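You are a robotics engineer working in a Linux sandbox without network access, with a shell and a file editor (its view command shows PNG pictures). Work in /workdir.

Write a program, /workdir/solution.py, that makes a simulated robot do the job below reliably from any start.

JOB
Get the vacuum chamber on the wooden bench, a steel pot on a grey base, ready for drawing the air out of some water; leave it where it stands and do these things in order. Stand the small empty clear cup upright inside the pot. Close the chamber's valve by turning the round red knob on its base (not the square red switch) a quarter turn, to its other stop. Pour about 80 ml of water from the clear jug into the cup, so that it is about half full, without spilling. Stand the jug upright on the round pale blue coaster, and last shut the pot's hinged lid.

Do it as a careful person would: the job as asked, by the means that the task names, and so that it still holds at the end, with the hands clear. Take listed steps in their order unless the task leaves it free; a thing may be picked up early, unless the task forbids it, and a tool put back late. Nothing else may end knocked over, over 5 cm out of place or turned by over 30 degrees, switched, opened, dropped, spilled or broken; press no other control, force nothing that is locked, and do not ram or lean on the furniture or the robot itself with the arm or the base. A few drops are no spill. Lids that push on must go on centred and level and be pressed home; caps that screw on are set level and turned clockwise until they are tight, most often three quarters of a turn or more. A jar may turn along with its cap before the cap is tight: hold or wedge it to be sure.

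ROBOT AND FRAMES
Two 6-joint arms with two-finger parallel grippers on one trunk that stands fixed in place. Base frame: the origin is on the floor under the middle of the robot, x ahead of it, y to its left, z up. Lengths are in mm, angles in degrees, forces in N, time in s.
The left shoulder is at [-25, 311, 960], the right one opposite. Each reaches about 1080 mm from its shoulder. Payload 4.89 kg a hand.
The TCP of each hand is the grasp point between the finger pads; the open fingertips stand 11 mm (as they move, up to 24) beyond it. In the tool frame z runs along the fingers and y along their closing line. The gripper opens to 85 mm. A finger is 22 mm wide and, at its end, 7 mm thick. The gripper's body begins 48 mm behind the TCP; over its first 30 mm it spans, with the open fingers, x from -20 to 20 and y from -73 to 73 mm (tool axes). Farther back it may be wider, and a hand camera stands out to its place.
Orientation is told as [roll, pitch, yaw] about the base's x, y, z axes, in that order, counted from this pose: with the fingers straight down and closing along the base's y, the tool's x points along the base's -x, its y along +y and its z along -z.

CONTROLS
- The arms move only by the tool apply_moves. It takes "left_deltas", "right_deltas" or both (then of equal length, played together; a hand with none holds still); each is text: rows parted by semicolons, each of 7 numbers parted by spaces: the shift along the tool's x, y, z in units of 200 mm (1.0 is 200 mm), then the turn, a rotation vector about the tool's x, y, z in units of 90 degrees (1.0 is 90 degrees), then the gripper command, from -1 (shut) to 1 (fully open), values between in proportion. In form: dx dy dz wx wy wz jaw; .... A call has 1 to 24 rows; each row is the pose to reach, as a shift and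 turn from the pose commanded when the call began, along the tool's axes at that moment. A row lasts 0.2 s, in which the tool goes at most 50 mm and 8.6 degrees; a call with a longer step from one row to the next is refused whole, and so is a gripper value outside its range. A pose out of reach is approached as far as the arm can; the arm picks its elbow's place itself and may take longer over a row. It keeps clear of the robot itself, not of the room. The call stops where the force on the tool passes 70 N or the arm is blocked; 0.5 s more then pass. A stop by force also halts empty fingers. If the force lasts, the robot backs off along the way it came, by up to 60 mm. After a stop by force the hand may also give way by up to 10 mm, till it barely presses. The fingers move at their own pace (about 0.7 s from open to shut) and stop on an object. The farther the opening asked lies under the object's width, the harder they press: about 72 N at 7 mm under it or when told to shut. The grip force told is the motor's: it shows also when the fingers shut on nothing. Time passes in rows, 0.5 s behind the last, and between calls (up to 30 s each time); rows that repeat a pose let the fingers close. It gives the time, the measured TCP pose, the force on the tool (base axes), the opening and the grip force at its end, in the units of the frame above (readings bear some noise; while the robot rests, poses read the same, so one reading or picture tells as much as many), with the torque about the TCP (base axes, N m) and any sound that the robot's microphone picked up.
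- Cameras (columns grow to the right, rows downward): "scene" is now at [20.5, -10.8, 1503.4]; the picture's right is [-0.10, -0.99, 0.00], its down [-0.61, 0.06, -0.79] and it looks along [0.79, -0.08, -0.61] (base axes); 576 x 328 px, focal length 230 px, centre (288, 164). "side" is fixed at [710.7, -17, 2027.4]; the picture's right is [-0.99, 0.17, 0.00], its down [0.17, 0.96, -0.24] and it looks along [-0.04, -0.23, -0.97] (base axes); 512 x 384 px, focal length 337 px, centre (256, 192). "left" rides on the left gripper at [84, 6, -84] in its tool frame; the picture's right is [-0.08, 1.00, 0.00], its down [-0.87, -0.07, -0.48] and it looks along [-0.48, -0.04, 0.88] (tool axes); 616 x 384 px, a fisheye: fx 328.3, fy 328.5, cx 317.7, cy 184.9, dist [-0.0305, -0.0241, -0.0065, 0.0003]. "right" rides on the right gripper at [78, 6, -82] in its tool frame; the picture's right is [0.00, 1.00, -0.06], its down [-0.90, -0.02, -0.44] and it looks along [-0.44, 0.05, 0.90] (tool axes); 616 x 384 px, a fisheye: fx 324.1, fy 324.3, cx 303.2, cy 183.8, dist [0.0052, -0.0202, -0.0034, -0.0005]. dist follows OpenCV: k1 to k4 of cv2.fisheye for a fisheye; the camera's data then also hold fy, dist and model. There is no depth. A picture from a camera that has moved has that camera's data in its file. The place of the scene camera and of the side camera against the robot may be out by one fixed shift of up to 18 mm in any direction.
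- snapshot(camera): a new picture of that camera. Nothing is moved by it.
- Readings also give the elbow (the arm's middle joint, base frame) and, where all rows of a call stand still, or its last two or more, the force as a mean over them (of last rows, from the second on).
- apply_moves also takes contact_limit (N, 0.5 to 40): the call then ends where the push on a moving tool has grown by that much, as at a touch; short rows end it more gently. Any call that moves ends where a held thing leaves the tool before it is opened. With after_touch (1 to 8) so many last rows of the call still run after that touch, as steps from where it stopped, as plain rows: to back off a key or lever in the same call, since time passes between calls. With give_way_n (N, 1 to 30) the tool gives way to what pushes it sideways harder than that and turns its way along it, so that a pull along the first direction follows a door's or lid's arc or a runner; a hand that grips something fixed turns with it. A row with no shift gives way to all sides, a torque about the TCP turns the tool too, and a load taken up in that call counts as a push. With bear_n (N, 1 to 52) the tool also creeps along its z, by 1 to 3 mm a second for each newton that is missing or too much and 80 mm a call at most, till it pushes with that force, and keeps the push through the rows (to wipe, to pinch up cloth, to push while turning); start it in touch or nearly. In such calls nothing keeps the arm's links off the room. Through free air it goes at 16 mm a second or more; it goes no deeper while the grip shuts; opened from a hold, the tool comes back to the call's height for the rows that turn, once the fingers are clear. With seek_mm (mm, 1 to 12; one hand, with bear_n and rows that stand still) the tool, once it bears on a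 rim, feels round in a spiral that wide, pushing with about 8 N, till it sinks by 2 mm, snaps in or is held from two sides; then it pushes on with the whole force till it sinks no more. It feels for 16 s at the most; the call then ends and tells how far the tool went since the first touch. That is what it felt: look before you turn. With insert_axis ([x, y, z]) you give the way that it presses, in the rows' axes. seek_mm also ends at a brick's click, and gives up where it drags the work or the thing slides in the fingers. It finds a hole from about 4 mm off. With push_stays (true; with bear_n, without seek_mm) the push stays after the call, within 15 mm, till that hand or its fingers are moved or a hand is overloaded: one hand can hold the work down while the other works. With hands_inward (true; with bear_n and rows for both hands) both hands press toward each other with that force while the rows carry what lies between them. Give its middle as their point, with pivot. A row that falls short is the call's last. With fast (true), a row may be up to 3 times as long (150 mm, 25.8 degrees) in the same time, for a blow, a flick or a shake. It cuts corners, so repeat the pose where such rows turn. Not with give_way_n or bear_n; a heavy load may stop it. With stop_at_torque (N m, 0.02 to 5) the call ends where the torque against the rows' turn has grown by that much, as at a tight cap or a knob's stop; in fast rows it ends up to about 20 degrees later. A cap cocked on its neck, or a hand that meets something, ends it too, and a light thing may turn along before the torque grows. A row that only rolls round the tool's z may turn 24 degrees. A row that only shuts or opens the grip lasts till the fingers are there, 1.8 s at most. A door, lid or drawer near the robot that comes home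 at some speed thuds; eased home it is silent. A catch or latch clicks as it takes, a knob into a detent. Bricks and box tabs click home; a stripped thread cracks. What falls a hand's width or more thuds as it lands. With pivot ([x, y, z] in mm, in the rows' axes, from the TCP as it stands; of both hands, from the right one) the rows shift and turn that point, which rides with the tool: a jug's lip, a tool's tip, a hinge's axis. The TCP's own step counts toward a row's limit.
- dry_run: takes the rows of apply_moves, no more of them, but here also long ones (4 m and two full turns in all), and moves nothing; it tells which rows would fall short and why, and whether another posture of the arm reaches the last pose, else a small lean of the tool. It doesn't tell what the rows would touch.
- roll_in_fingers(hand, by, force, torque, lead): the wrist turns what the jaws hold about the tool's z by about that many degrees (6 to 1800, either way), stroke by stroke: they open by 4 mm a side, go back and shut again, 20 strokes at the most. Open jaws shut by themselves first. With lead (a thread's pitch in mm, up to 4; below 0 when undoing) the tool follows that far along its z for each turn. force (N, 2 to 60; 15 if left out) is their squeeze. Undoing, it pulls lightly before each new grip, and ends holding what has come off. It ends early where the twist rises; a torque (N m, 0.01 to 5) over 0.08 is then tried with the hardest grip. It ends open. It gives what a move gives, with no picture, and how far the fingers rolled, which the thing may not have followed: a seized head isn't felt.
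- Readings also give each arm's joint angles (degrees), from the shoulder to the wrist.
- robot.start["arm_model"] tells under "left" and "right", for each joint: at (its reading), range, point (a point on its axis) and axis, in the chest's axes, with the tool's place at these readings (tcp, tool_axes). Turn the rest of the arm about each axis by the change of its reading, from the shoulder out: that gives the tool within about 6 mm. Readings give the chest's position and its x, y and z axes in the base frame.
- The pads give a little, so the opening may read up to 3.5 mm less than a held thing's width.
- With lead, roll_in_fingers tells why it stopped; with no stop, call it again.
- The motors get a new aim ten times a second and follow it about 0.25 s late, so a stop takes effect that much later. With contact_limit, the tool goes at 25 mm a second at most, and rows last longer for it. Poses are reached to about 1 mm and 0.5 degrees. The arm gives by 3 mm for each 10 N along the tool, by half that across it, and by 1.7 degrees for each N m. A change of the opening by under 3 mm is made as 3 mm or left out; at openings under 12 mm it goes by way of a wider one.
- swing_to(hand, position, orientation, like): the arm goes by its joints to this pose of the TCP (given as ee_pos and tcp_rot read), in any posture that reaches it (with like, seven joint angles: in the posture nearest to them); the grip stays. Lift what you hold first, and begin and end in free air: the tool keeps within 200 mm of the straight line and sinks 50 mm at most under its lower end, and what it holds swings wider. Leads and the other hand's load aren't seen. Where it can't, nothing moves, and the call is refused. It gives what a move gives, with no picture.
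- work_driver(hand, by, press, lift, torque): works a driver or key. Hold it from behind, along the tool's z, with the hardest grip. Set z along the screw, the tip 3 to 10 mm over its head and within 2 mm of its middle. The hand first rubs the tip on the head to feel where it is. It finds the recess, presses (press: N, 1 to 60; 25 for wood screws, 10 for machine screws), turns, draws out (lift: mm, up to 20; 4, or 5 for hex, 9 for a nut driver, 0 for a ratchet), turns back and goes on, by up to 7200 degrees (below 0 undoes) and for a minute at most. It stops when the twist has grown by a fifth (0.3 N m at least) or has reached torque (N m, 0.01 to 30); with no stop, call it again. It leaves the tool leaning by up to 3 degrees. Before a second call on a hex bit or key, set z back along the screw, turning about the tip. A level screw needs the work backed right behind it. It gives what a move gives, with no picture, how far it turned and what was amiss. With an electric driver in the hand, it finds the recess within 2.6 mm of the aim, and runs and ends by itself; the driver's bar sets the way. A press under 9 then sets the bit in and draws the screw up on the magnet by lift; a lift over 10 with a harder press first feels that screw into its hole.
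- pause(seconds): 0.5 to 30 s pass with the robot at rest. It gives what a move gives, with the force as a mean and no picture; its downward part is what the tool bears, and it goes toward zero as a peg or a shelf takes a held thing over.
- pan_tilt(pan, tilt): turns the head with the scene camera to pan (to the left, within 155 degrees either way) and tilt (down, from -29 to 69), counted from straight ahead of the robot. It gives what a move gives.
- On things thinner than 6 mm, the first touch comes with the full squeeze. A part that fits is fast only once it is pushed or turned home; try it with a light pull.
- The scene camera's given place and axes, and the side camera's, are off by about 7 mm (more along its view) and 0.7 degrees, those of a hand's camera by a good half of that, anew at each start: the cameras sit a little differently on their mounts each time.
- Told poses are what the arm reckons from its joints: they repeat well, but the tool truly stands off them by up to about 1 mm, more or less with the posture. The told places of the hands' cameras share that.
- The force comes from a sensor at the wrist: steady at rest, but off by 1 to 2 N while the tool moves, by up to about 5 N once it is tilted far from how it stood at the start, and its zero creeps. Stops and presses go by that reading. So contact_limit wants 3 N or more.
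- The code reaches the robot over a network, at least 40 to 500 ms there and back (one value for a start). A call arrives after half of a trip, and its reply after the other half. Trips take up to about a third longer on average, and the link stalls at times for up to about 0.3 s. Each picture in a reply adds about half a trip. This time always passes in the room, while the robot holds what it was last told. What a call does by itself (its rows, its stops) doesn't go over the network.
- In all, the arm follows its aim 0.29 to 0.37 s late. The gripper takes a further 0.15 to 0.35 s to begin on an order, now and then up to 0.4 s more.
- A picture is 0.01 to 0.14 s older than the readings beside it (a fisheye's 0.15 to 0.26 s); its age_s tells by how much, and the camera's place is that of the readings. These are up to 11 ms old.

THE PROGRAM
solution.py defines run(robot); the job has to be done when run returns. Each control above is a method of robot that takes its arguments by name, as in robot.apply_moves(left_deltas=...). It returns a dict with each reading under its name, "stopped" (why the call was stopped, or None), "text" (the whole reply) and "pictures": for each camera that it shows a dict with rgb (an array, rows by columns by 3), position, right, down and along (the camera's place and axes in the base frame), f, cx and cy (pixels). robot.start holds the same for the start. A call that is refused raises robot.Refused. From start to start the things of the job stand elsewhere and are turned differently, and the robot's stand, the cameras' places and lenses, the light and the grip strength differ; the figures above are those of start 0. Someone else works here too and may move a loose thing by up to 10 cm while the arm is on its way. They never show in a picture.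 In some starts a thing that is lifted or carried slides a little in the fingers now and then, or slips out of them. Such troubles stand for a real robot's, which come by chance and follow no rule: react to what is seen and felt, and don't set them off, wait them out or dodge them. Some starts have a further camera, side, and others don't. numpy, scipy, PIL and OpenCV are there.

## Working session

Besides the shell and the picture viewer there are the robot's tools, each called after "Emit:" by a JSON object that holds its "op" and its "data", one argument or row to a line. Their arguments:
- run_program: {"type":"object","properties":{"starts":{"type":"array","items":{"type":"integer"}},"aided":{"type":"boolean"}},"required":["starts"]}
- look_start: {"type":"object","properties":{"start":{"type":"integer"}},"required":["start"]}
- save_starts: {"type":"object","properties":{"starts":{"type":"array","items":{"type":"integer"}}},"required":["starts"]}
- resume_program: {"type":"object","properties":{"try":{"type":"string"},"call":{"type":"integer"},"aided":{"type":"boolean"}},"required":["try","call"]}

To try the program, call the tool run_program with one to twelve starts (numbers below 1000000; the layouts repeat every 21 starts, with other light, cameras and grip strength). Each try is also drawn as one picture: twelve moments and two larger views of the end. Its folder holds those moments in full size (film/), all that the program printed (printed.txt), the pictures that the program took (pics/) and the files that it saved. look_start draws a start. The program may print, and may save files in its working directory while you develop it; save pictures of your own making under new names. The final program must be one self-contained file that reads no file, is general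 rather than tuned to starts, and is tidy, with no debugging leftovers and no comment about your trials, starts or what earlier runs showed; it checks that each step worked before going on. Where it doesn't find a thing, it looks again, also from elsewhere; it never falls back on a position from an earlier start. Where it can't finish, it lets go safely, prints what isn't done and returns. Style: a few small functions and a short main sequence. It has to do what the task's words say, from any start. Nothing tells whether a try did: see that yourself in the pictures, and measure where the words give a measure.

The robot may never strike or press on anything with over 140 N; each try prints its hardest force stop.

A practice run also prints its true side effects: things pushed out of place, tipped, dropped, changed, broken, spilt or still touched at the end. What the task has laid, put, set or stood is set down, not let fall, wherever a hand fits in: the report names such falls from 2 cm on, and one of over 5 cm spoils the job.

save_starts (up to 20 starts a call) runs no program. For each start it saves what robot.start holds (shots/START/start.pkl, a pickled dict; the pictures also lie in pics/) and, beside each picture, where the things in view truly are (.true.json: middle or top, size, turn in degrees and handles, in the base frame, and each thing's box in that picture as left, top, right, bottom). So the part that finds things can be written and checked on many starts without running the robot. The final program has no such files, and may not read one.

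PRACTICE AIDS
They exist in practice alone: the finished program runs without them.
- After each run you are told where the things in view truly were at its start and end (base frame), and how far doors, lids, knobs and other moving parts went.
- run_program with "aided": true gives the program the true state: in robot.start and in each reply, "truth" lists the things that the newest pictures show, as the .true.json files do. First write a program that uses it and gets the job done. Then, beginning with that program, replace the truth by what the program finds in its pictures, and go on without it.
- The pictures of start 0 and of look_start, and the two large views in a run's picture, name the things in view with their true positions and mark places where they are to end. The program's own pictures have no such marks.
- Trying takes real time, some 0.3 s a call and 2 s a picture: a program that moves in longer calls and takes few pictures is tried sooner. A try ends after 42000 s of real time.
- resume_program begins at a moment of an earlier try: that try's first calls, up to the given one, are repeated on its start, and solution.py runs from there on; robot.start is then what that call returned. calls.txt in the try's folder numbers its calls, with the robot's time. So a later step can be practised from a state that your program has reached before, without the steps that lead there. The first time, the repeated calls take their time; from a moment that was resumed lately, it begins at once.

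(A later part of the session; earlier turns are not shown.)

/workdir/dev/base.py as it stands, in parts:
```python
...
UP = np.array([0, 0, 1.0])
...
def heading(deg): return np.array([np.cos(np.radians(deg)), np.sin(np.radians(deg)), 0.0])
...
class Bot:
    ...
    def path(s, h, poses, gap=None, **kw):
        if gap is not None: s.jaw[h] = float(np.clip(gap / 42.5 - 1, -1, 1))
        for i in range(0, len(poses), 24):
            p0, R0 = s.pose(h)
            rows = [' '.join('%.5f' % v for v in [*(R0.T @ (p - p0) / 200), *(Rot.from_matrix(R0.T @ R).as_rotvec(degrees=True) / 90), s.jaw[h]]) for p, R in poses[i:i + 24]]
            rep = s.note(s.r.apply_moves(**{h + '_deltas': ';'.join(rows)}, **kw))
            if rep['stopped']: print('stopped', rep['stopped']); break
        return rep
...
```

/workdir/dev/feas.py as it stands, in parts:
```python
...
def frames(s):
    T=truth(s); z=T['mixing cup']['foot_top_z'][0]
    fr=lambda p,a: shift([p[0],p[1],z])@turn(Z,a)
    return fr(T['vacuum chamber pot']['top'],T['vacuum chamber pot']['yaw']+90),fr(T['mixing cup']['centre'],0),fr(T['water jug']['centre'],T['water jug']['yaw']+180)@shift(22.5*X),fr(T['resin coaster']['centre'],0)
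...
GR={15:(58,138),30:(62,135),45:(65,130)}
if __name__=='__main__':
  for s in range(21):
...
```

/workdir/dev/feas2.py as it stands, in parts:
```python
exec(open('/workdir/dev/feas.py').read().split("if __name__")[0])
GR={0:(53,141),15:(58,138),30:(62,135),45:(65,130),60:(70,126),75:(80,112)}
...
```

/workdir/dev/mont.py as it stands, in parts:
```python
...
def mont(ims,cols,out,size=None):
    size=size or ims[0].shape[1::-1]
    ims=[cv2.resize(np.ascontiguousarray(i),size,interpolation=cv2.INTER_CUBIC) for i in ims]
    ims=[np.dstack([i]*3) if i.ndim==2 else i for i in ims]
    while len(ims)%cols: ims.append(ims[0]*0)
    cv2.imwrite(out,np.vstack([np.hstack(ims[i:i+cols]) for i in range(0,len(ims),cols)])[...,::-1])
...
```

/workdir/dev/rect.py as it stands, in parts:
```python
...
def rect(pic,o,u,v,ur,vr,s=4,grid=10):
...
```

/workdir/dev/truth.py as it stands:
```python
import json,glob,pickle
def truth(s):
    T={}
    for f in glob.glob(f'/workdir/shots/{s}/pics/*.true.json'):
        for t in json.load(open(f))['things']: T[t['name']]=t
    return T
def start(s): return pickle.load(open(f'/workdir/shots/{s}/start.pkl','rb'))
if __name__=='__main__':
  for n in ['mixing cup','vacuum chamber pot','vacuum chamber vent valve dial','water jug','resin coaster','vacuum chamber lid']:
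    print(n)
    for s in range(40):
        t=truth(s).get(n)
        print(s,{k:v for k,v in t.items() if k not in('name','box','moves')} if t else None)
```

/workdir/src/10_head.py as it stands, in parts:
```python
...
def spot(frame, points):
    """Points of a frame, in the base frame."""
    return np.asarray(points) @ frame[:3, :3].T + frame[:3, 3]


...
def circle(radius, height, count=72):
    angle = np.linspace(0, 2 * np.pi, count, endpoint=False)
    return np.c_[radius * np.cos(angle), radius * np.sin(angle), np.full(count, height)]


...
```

View /workdir/dev/m0.png

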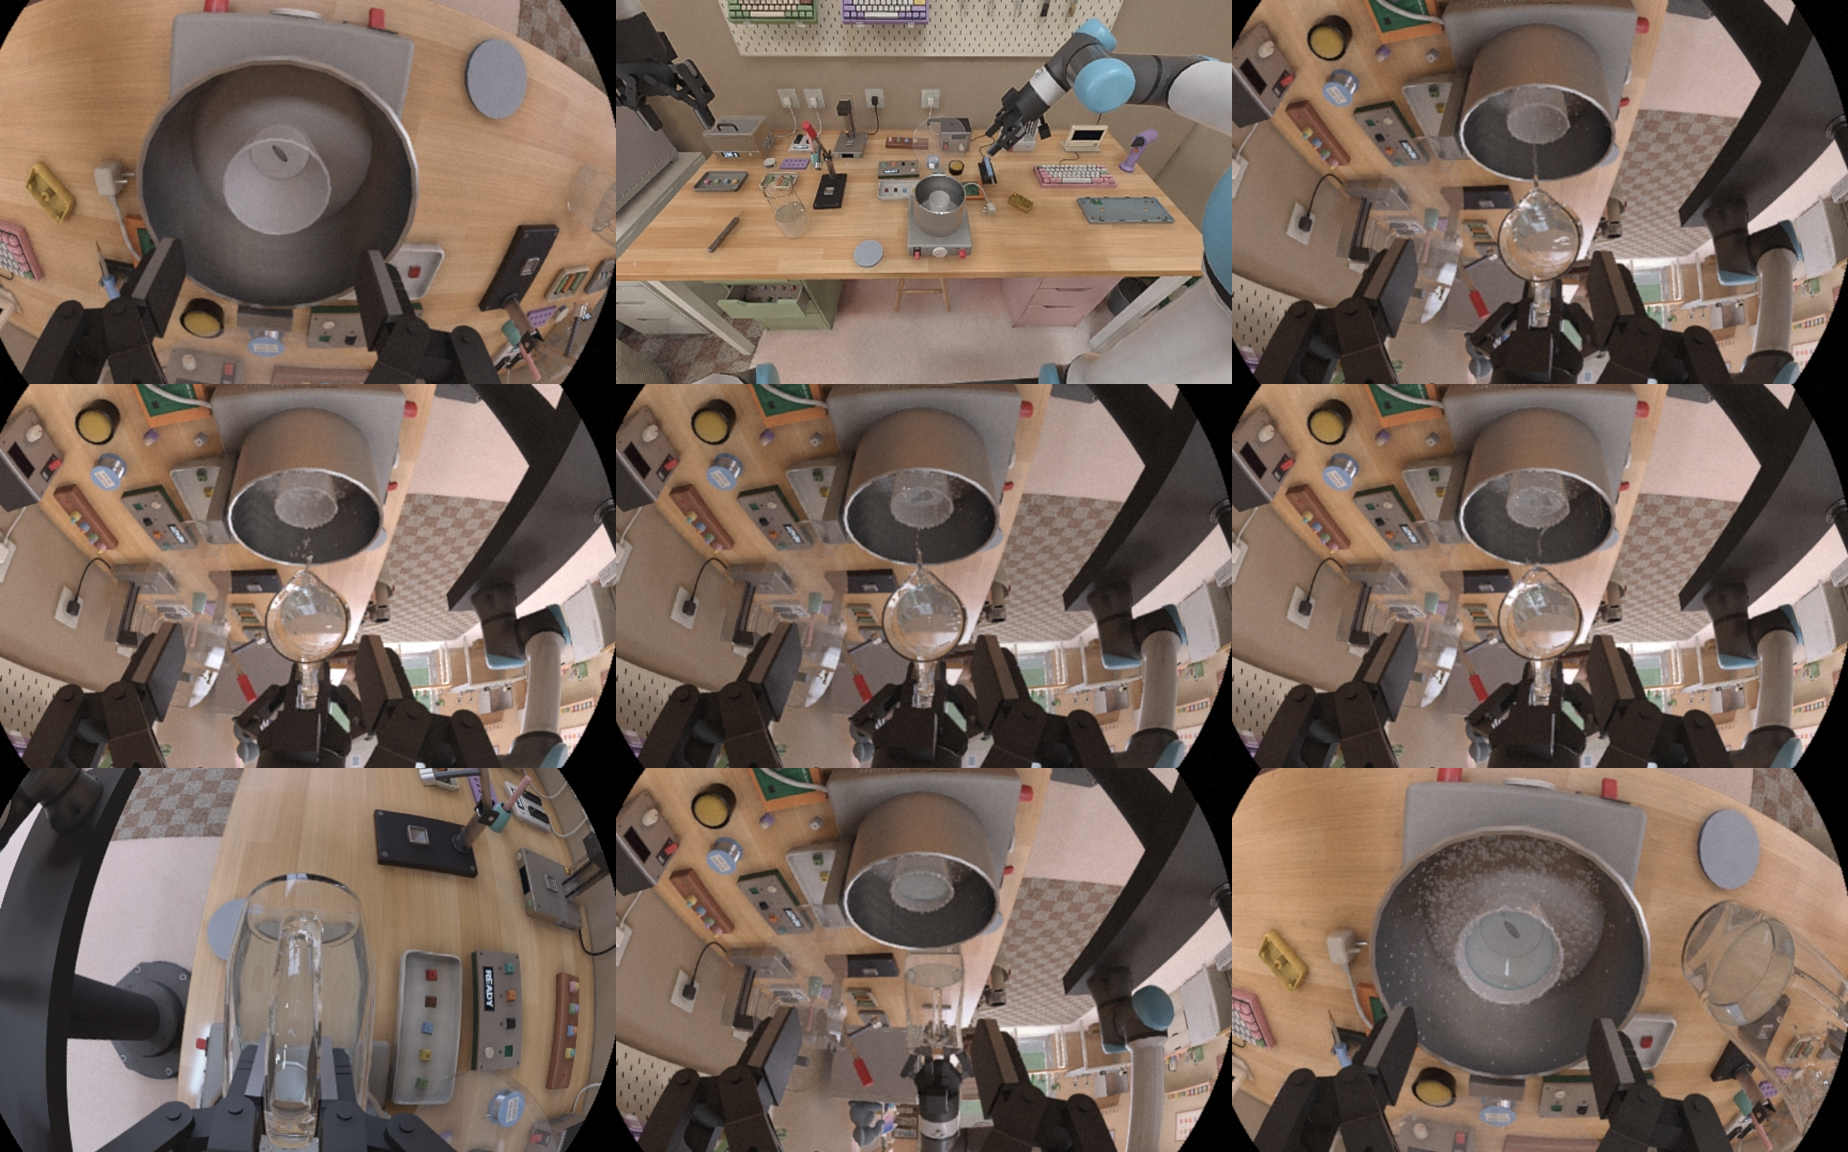

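View /workdir/dev/a.png

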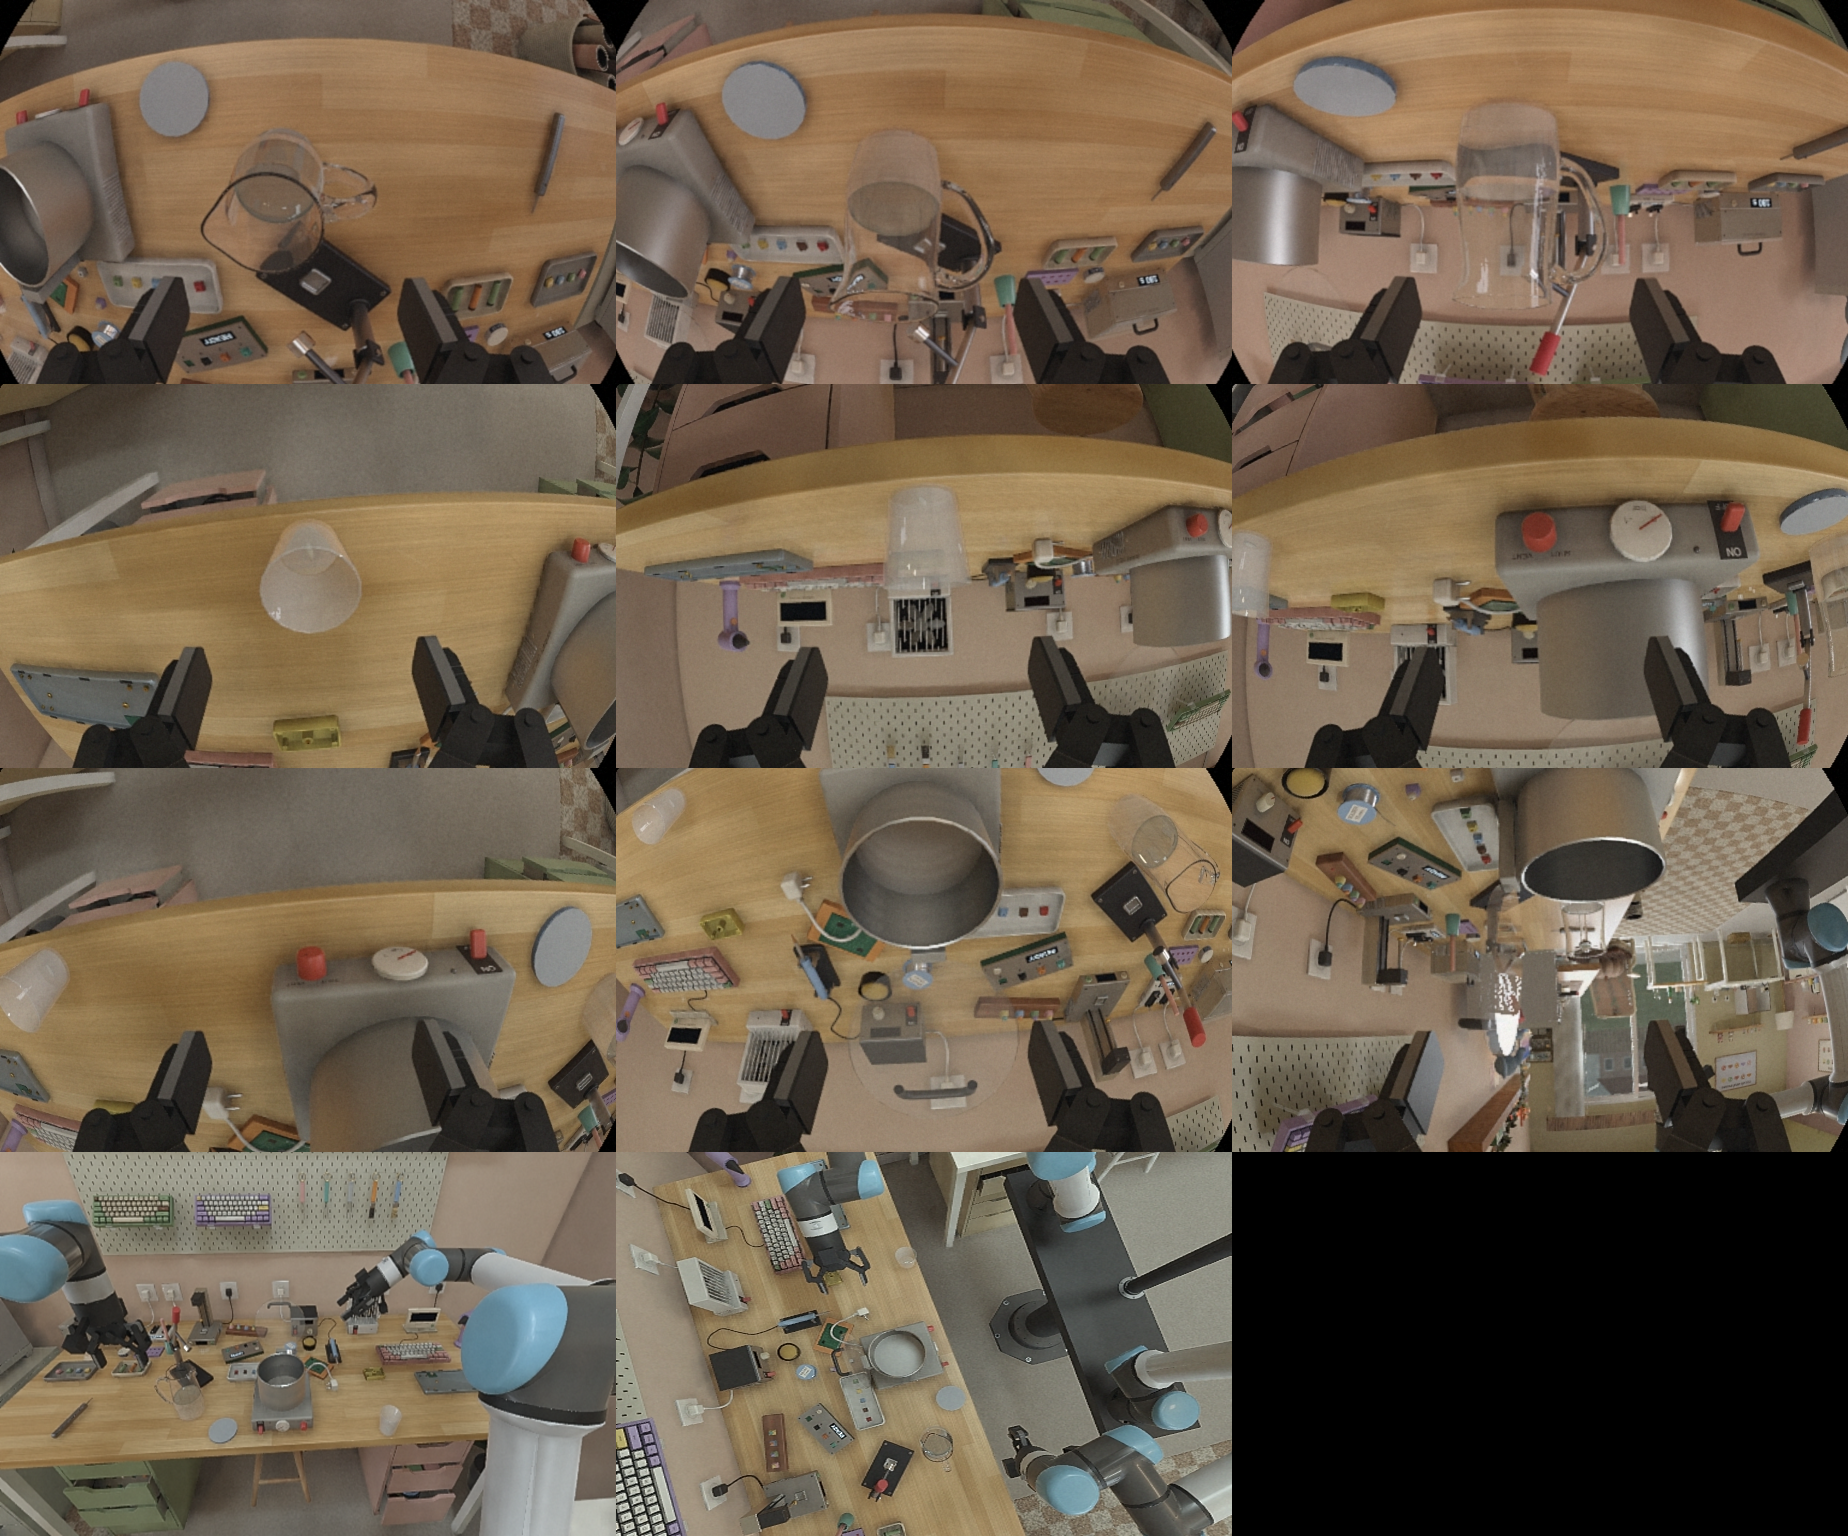

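```bash
cd /workdir; grep -A60 "at knob" runs/004_start9/printed.txt | cut -c1-170 | head -40; python3 - <<'E'
import sys; sys.path.insert(0,'dev')
from truth import *; from rect import *
print([ (truth(s)['vacuum chamber vent valve dial']['now']) for s in range(40)])
print([ (round(truth(s)['water jug']['yaw']),round(truth(s+21)['water jug']['yaw'])) for s in range(19)])
print([ tuple((np.array(truth(s)['water jug']['centre'])-truth(s+21)['water jug']['centre']).round().tolist()) for s in range(19)])
print(truth(0)['vacuum chamber vent valve dial'])
ims=[]
for r,idx in (('003',(5,6)),('004',(4,5,6,7))):
  P=pickle.load(open(f'runs/{r}_start9/pics.pkl','rb'))
  for i in idx:
    p=P[i];T=p['truth'];az=T['vacuum chamber pot']['yaw']+90;k=np.array(T['vacuum chamber vent valve dial']['pivot'])-heading(az)*20
    ims.append(rect(p,k,heading(az-90),UP,(-25,25),(-25,25),10,0))
mont(ims,3,'dev/a.png')
E
```

```text
at knob t 182.4 [564.7, -21.6, 838.8] [27.9, -26.8, -12.0] F [0.4, -2.1, -2.6] None T [0.31, -0.1, 0.26] gap 34.4 0.0 None {}
grip t 183.8 [564.6, -21.3, 838.7] [27.8, -26.8, -11.7] F [0.5, -1.8, -2.5] [0.47, -2.09, -2.59] T [0.3, -0.05, 0.28] gap 21.1 20.8 None {}
psi 15 t 185.5 [564.5, -19.5, 839.0] [17.4, -28.9, -6.8] F [2.8, -4.4, -1.8] None T [0.19, 0.11, 0.22] gap 21.1 20.2 None {}
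80.6
psi 5 t 187.1 [564.6, -17.4, 839.5] [5.6, -29.9, -0.8] F [3.5, -3.7, -4.3] None T [0.19, -0.04, -0.07] gap 21.1 20.1 None {}
70.2
psi -5 t 189.0 [564.4, -15.4, 839.7] [-5.8, -29.8, 4.9] F [5.5, -5.7, -4.0] None T [0.11, -0.25, -0.11] gap 21.1 19.6 None {}
60.2
psi -15 t 190.6 [564.3, -13.3, 839.0] [-17.3, -28.8, 10.5] F [5.0, -9.3, -2.4] None T [0.07, 0.06, 0.16] gap 21.1 19.9 None {}
50.1
psi -25 t 192.3 [564.4, -11.4, 838.6] [-28.1, -27.0, 15.7] F [6.3, -8.6, -4.8] None T [0.05, -0.04, 0.24] gap 21.1 19.6 None {}
40.3
open t 193.9 [564.4, -11.4, 838.6] [-28.2, -27.0, 15.7] F [0.3, -1.5, -1.5] [0.14, -1.58, -1.67] T [0.11, -0.12, 0.11] gap 34.1 0.1 None {}
{'name': 'vacuum chamber vent valve dial', 'centre': [577.0, -16.0, 828.0], 'handles': [[576.0, -16.0, 828.0]], 'moves': 'turns', 'axis': [1.0, 0.04, 0.0], 'pivot': [587.
at knob t 197.6 [563.8, -21.0, 838.7] [28.6, -27.0, -11.7] F [0.3, -1.6, -2.5] None T [0.25, -0.09, 0.23] gap 33.5 0.0 None {}
grip t 199.4 [563.8, -21.4, 838.4] [28.5, -26.9, -11.7] F [0.7, -1.8, -2.3] [0.48, -2.13, -2.48] T [0.27, -0.06, 0.23] gap 21.7 19.8 None {}
psi 15 t 201.1 [563.7, -19.4, 839.1] [16.8, -28.8, -6.2] F [-3.1, -4.5, -4.2] None T [0.2, -0.25, 0.17] gap 21.7 19.9 None {}
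30.5
psi 5 t 202.7 [563.9, -17.5, 839.7] [5.9, -29.8, -0.8] F [-2.6, -4.3, -3.6] None T [0.15, -0.02, 0.15] gap 21.7 19.9 None {}
20.9
psi -5 t 204.3 [563.6, -15.4, 839.7] [-6.1, -29.8, 5.1] F [-2.4, -7.0, -6.0] None T [0.06, -0.3, 0.14] gap 21.7 20.0 None {}
10.5
psi -15 t 205.9 [563.7, -13.4, 839.2] [-17.4, -28.7, 10.6] F [-7.1, -10.3, -4.0] None T [0.04, -0.04, 0.13] gap 21.7 20.8 None {}
0.7
psi -25 t 208.1 [563.7, -12.3, 837.3] [-28.0, -26.8, 15.2] F [-7.2, -13.2, -2.0] None T [0.18, -0.13, 0.03] gap 21.1 18.6 None {}
-0.0
open t 209.8 [563.6, -12.4, 837.4] [-28.0, -26.8, 15.2] F [-0.6, -1.1, -1.3] [-0.44, -1.26, -1.27] T [0.08, -0.2, 0.12] gap 33.5 0.1 None {}
{'name': 'vacuum chamber vent valve dial', 'centre': [577.0, -16.0, 828.0], 'handles': [[576.0, -16.0, 828.0]], 'moves': 'turns', 'axis': [1.0, 0.04, 0.0], 'pivot': [587.
[90.0, 90.0, 90.0, 90.0, 90.0, 90.0, 90.0, 90.0, 90.0, 90.0, 90.0, 90.0, 90.0, 90.0, 90.0, 90.0, 90.0, 90.0, 90.0, 90.0, 90.0, 90.0, 90.0, 90.0, 90.0, 90.0, 90.0, 90.0, 90.0, 90.0, 90.0, 90.0, 90.0, 90.0, 90.0, 90.0, 90.0, 90.0, 90.0, 90.0]
[(168, 168), (-178, -178), (144, 144), (-20, -20), (-143, -143), (123, 123), (128, 128), (95, 95), (83, 83), (95, 95), (-79, -79), (44, 44), (135, 135), (62, 62), (93, 93), (8, 8), (13, 13), (88, 88), (-125, -125)]
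[(0.0, 0.0, 0.0), (0.0, 0.0, 0.0), (0.0, 0.0, 0.0), (0.0, 0.0, 0.0), (0.0, 1.0, 0.0), (0.0, 1.0, 0.0), (0.0, 0.0, 0.0), (0.0, 0.0, 0.0), (0.0, 0.0, 0.0), (0.0, 0.0, 0.0), (0.0, 0.0, 0.0), (0.0, 0.0, 0.0), (0.0, 0.0, 0.0), (0.0, 0.0, 0.0), (0.0, 0.0, 0.0), (0.0, 0.0, 0.0), (0.0, 0.0, 0.0), (0.0, 0.0, 0.0), (0.0, 0.0, 0.0)]
{'name': 'vacuum chamber vent valve dial', 'centre': [659.0, -289.0, 827.0], 'handles': [[658.0, -289.0, 827.0]], 'moves': 'turns', 'axis': [1.0, -0.02, 0.0], 'pivot': [669.0, -289.0, 827.0], 'now': 90.0, 'shut_open': [0.0, 90.0], 'box': [194, 203, 206, 214]}
```

View /workdir/dev/a.png

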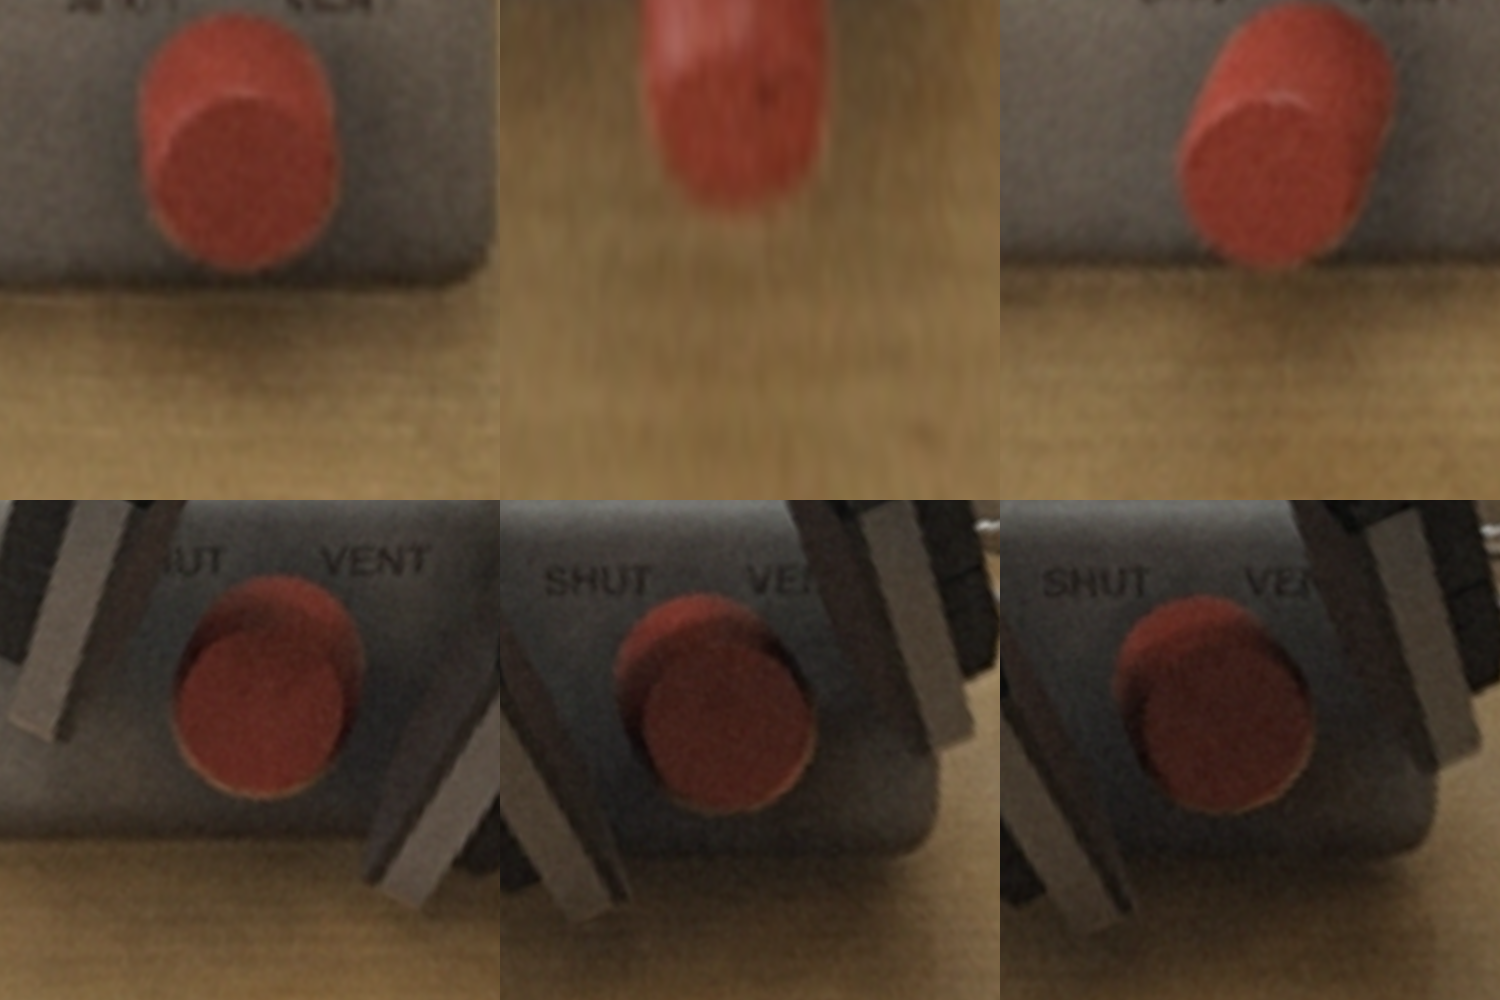

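```bash
cd /workdir; python3 - <<'E'
exec(open('/workdir/dev/feas.py').read().split("if __name__")[0])
import json,glob
print(truth(0)['switch opener']); print(truth(0)['switch opener lever'])
im=np.full((900,1800,3),255,np.uint8)
px=lambda p:(int(900-p[1]),int(700-p[0]))
names={}
for s in range(40):
    C,cup,jug,co=frames(s); I=np.linalg.inv(C)
    for f in glob.glob(f'/workdir/shots/{s}/pics/*.true.json'):
      for t in json.load(open(f))['things']:
        if 'foot_top_z' in t and 'centre' in t:
            p=spot(I,t['centre']); top=t['foot_top_z'][1]-C[2,3]
            if top>25: names.setdefault(t['name'],[]).append([*p[:2],top,*t['size'][:2]])
    T=truth(s)
    for F,r,c in((cup,32,(0,160,0)),(jug,48,(200,0,0)),(co,45,(200,200,0))): cv2.circle(im,px((I@F)[:,3]),r,c,1)
    cv2.line(im,px((I@jug)[:,3]),px(spot(I@jug,[-93,0,0])),(200,0,0),2); cv2.putText(im,str(s%21),px((I@jug)[:,3]),0,.5,(0,0,0))
    t=T['switch opener lever']; cv2.line(im,px(spot(I,t['pivot'])),px(spot(I,t['handles'][0])),(0,0,255),2); cv2.putText(im,str(s),px(spot(I,t['pivot'])),0,.4,(0,0,150))
    for sd in(1,-1): cv2.putText(im,'RL'[sd<0]+str(s%21),px(spot(I,SHOULDER*[1,sd,1])*[.2,1,1]),0,.4,(120,0,120))
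cv2.rectangle(im,px([-110,-100]),px([100,100]),(0,0,0))
for x in range(-100,700,100): cv2.line(im,px([x,-900]),px([x,900]),(220,220,220))
for n,v in names.items(): v=np.array(v); print(n,len(v),v.min(0).round(),v.max(0).round())
cv2.imwrite('dev/a.png',im)
E
```

```text
[[-27.9  10.4 160.1 226.4  66.3 -15.3]] 1.7053025658242404e-13
[[ -3.4  28.2  69.3  93.2  40.3 -95.6]] 1.1368683772161603e-13Traceback (most recent call last):
  File "<stdin>", line 3, in <module>
KeyError: 'switch opener'
```

View /workdir/dev/a.png

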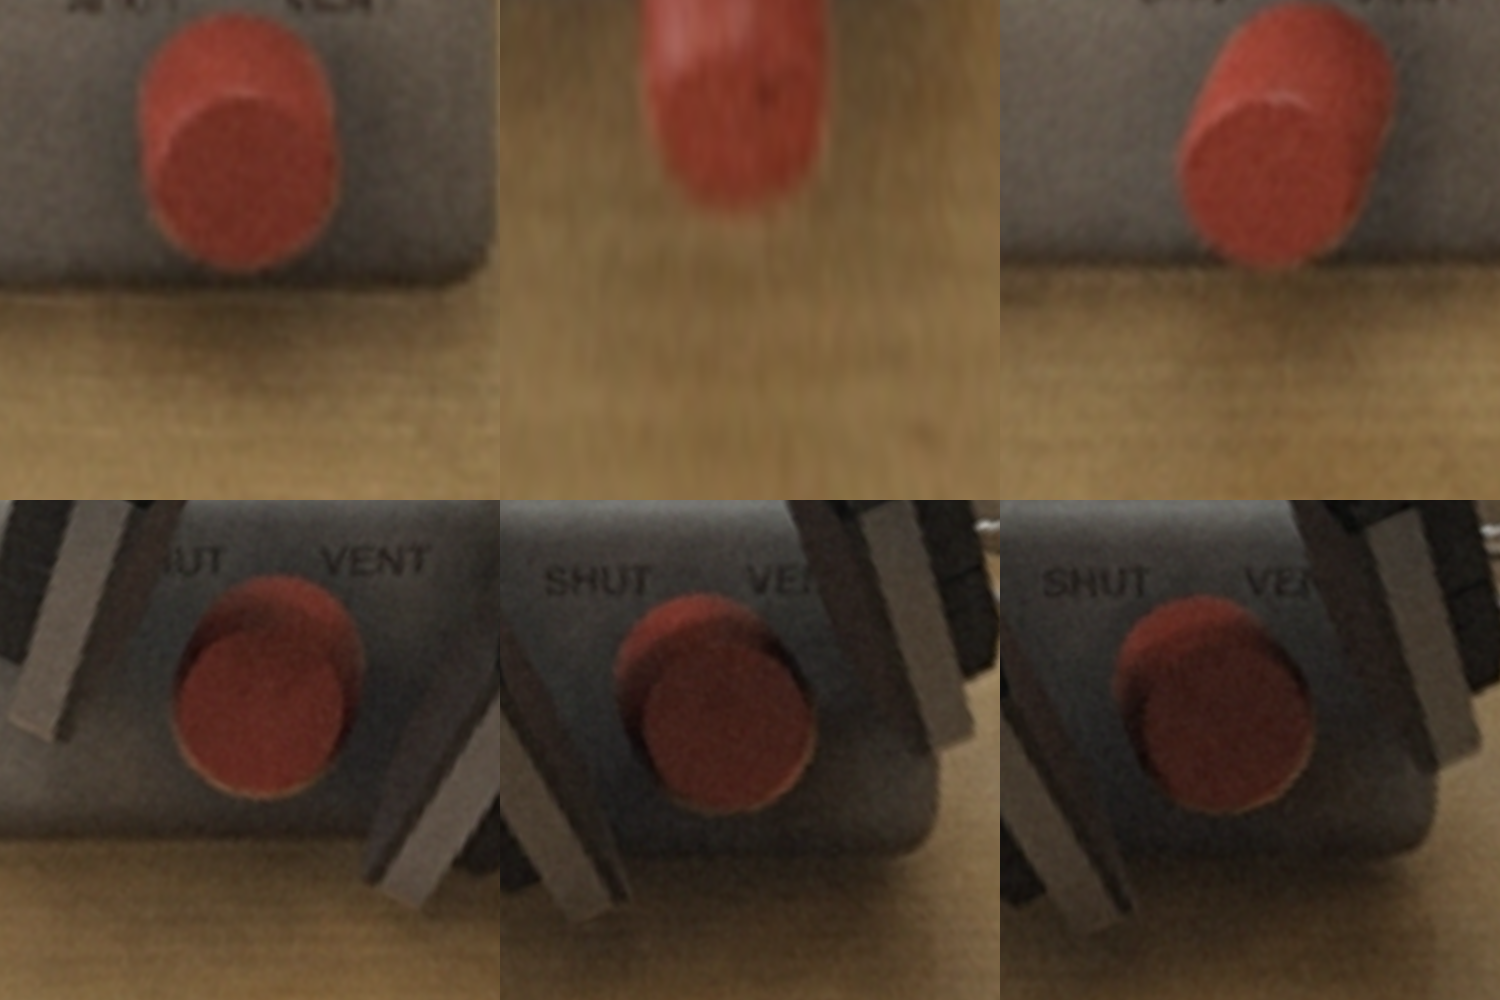

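```bash
cd /workdir; python3 - <<'E'
exec(open('/workdir/dev/feas.py').read().split("if __name__")[0])
import json,glob
print(truth(9).get('switch opener')); print(truth(9).get('switch opener lever'))
im=np.full((700,1400,3),255,np.uint8)
px=lambda p:(int(700-p[1]),int(500-p[0]))
names={}
for s in range(40):
    C,cup,jug,co=frames(s); I=np.linalg.inv(C)
    for f in glob.glob(f'/workdir/shots/{s}/pics/*.true.json'):
      for t in json.load(open(f))['things']:
        if 'foot_top_z' in t and 'centre' in t:
            p=spot(I,t['centre']); top=t['foot_top_z'][1]-C[2,3]
            if top>25: names.setdefault(t['name'],[]).append([*p[:2],top,*t['size'][:2]])
    T=truth(s)
    for F,r,c in((cup,32,(0,160,0)),(jug,48,(200,0,0)),(co,45,(200,200,0))): cv2.circle(im,px((I@F)[:,3]),r,c,1)
    cv2.line(im,px((I@jug)[:,3]),px(spot(I@jug,[-93,0,0])),(200,0,0),2); cv2.putText(im,str(s%21),px((I@jug)[:,3]),0,.5,(0,0,0))
    t=T.get('switch opener lever')
    if t: cv2.line(im,px(spot(I,t['pivot'])),px(spot(I,t['handles'][0])),(0,0,255),2); cv2.putText(im,str(s),px(spot(I,t['pivot'])),0,.4,(0,0,150))
cv2.rectangle(im,px([-110,-100]),px([100,100]),(0,0,0))
for x in range(-100,700,100): cv2.line(im,px([x,-900]),px([x,900]),(220,220,220))
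for n,v in names.items(): v=np.array(v); print(n,len(v),v.min(0).round(),v.max(0).round())
cv2.imwrite('dev/a.png',im)
E
```

```text
[[-27.9  10.4 160.1 226.4  66.3 -15.3]] 1.7053025658242404e-13
[[ -3.4  28.2  69.3  93.2  40.3 -95.6]] 1.1368683772161603e-13
None
None
mixing cup 160 [-127. -454.   70.   66.   64.] [ 100. -148.   71.   66.   64.]
water jug 160 [-95. 205. 168. 140.  95.] [ 27. 501. 168. 140.  95.]
keyboard 4 [492. 182. 562. 301. 111.] [492. 182. 562. 301. 111.]
vacuum chamber 4 [ -8.  -1. 155. 200. 216.] [ -8.  -1. 155. 200. 216.]
```

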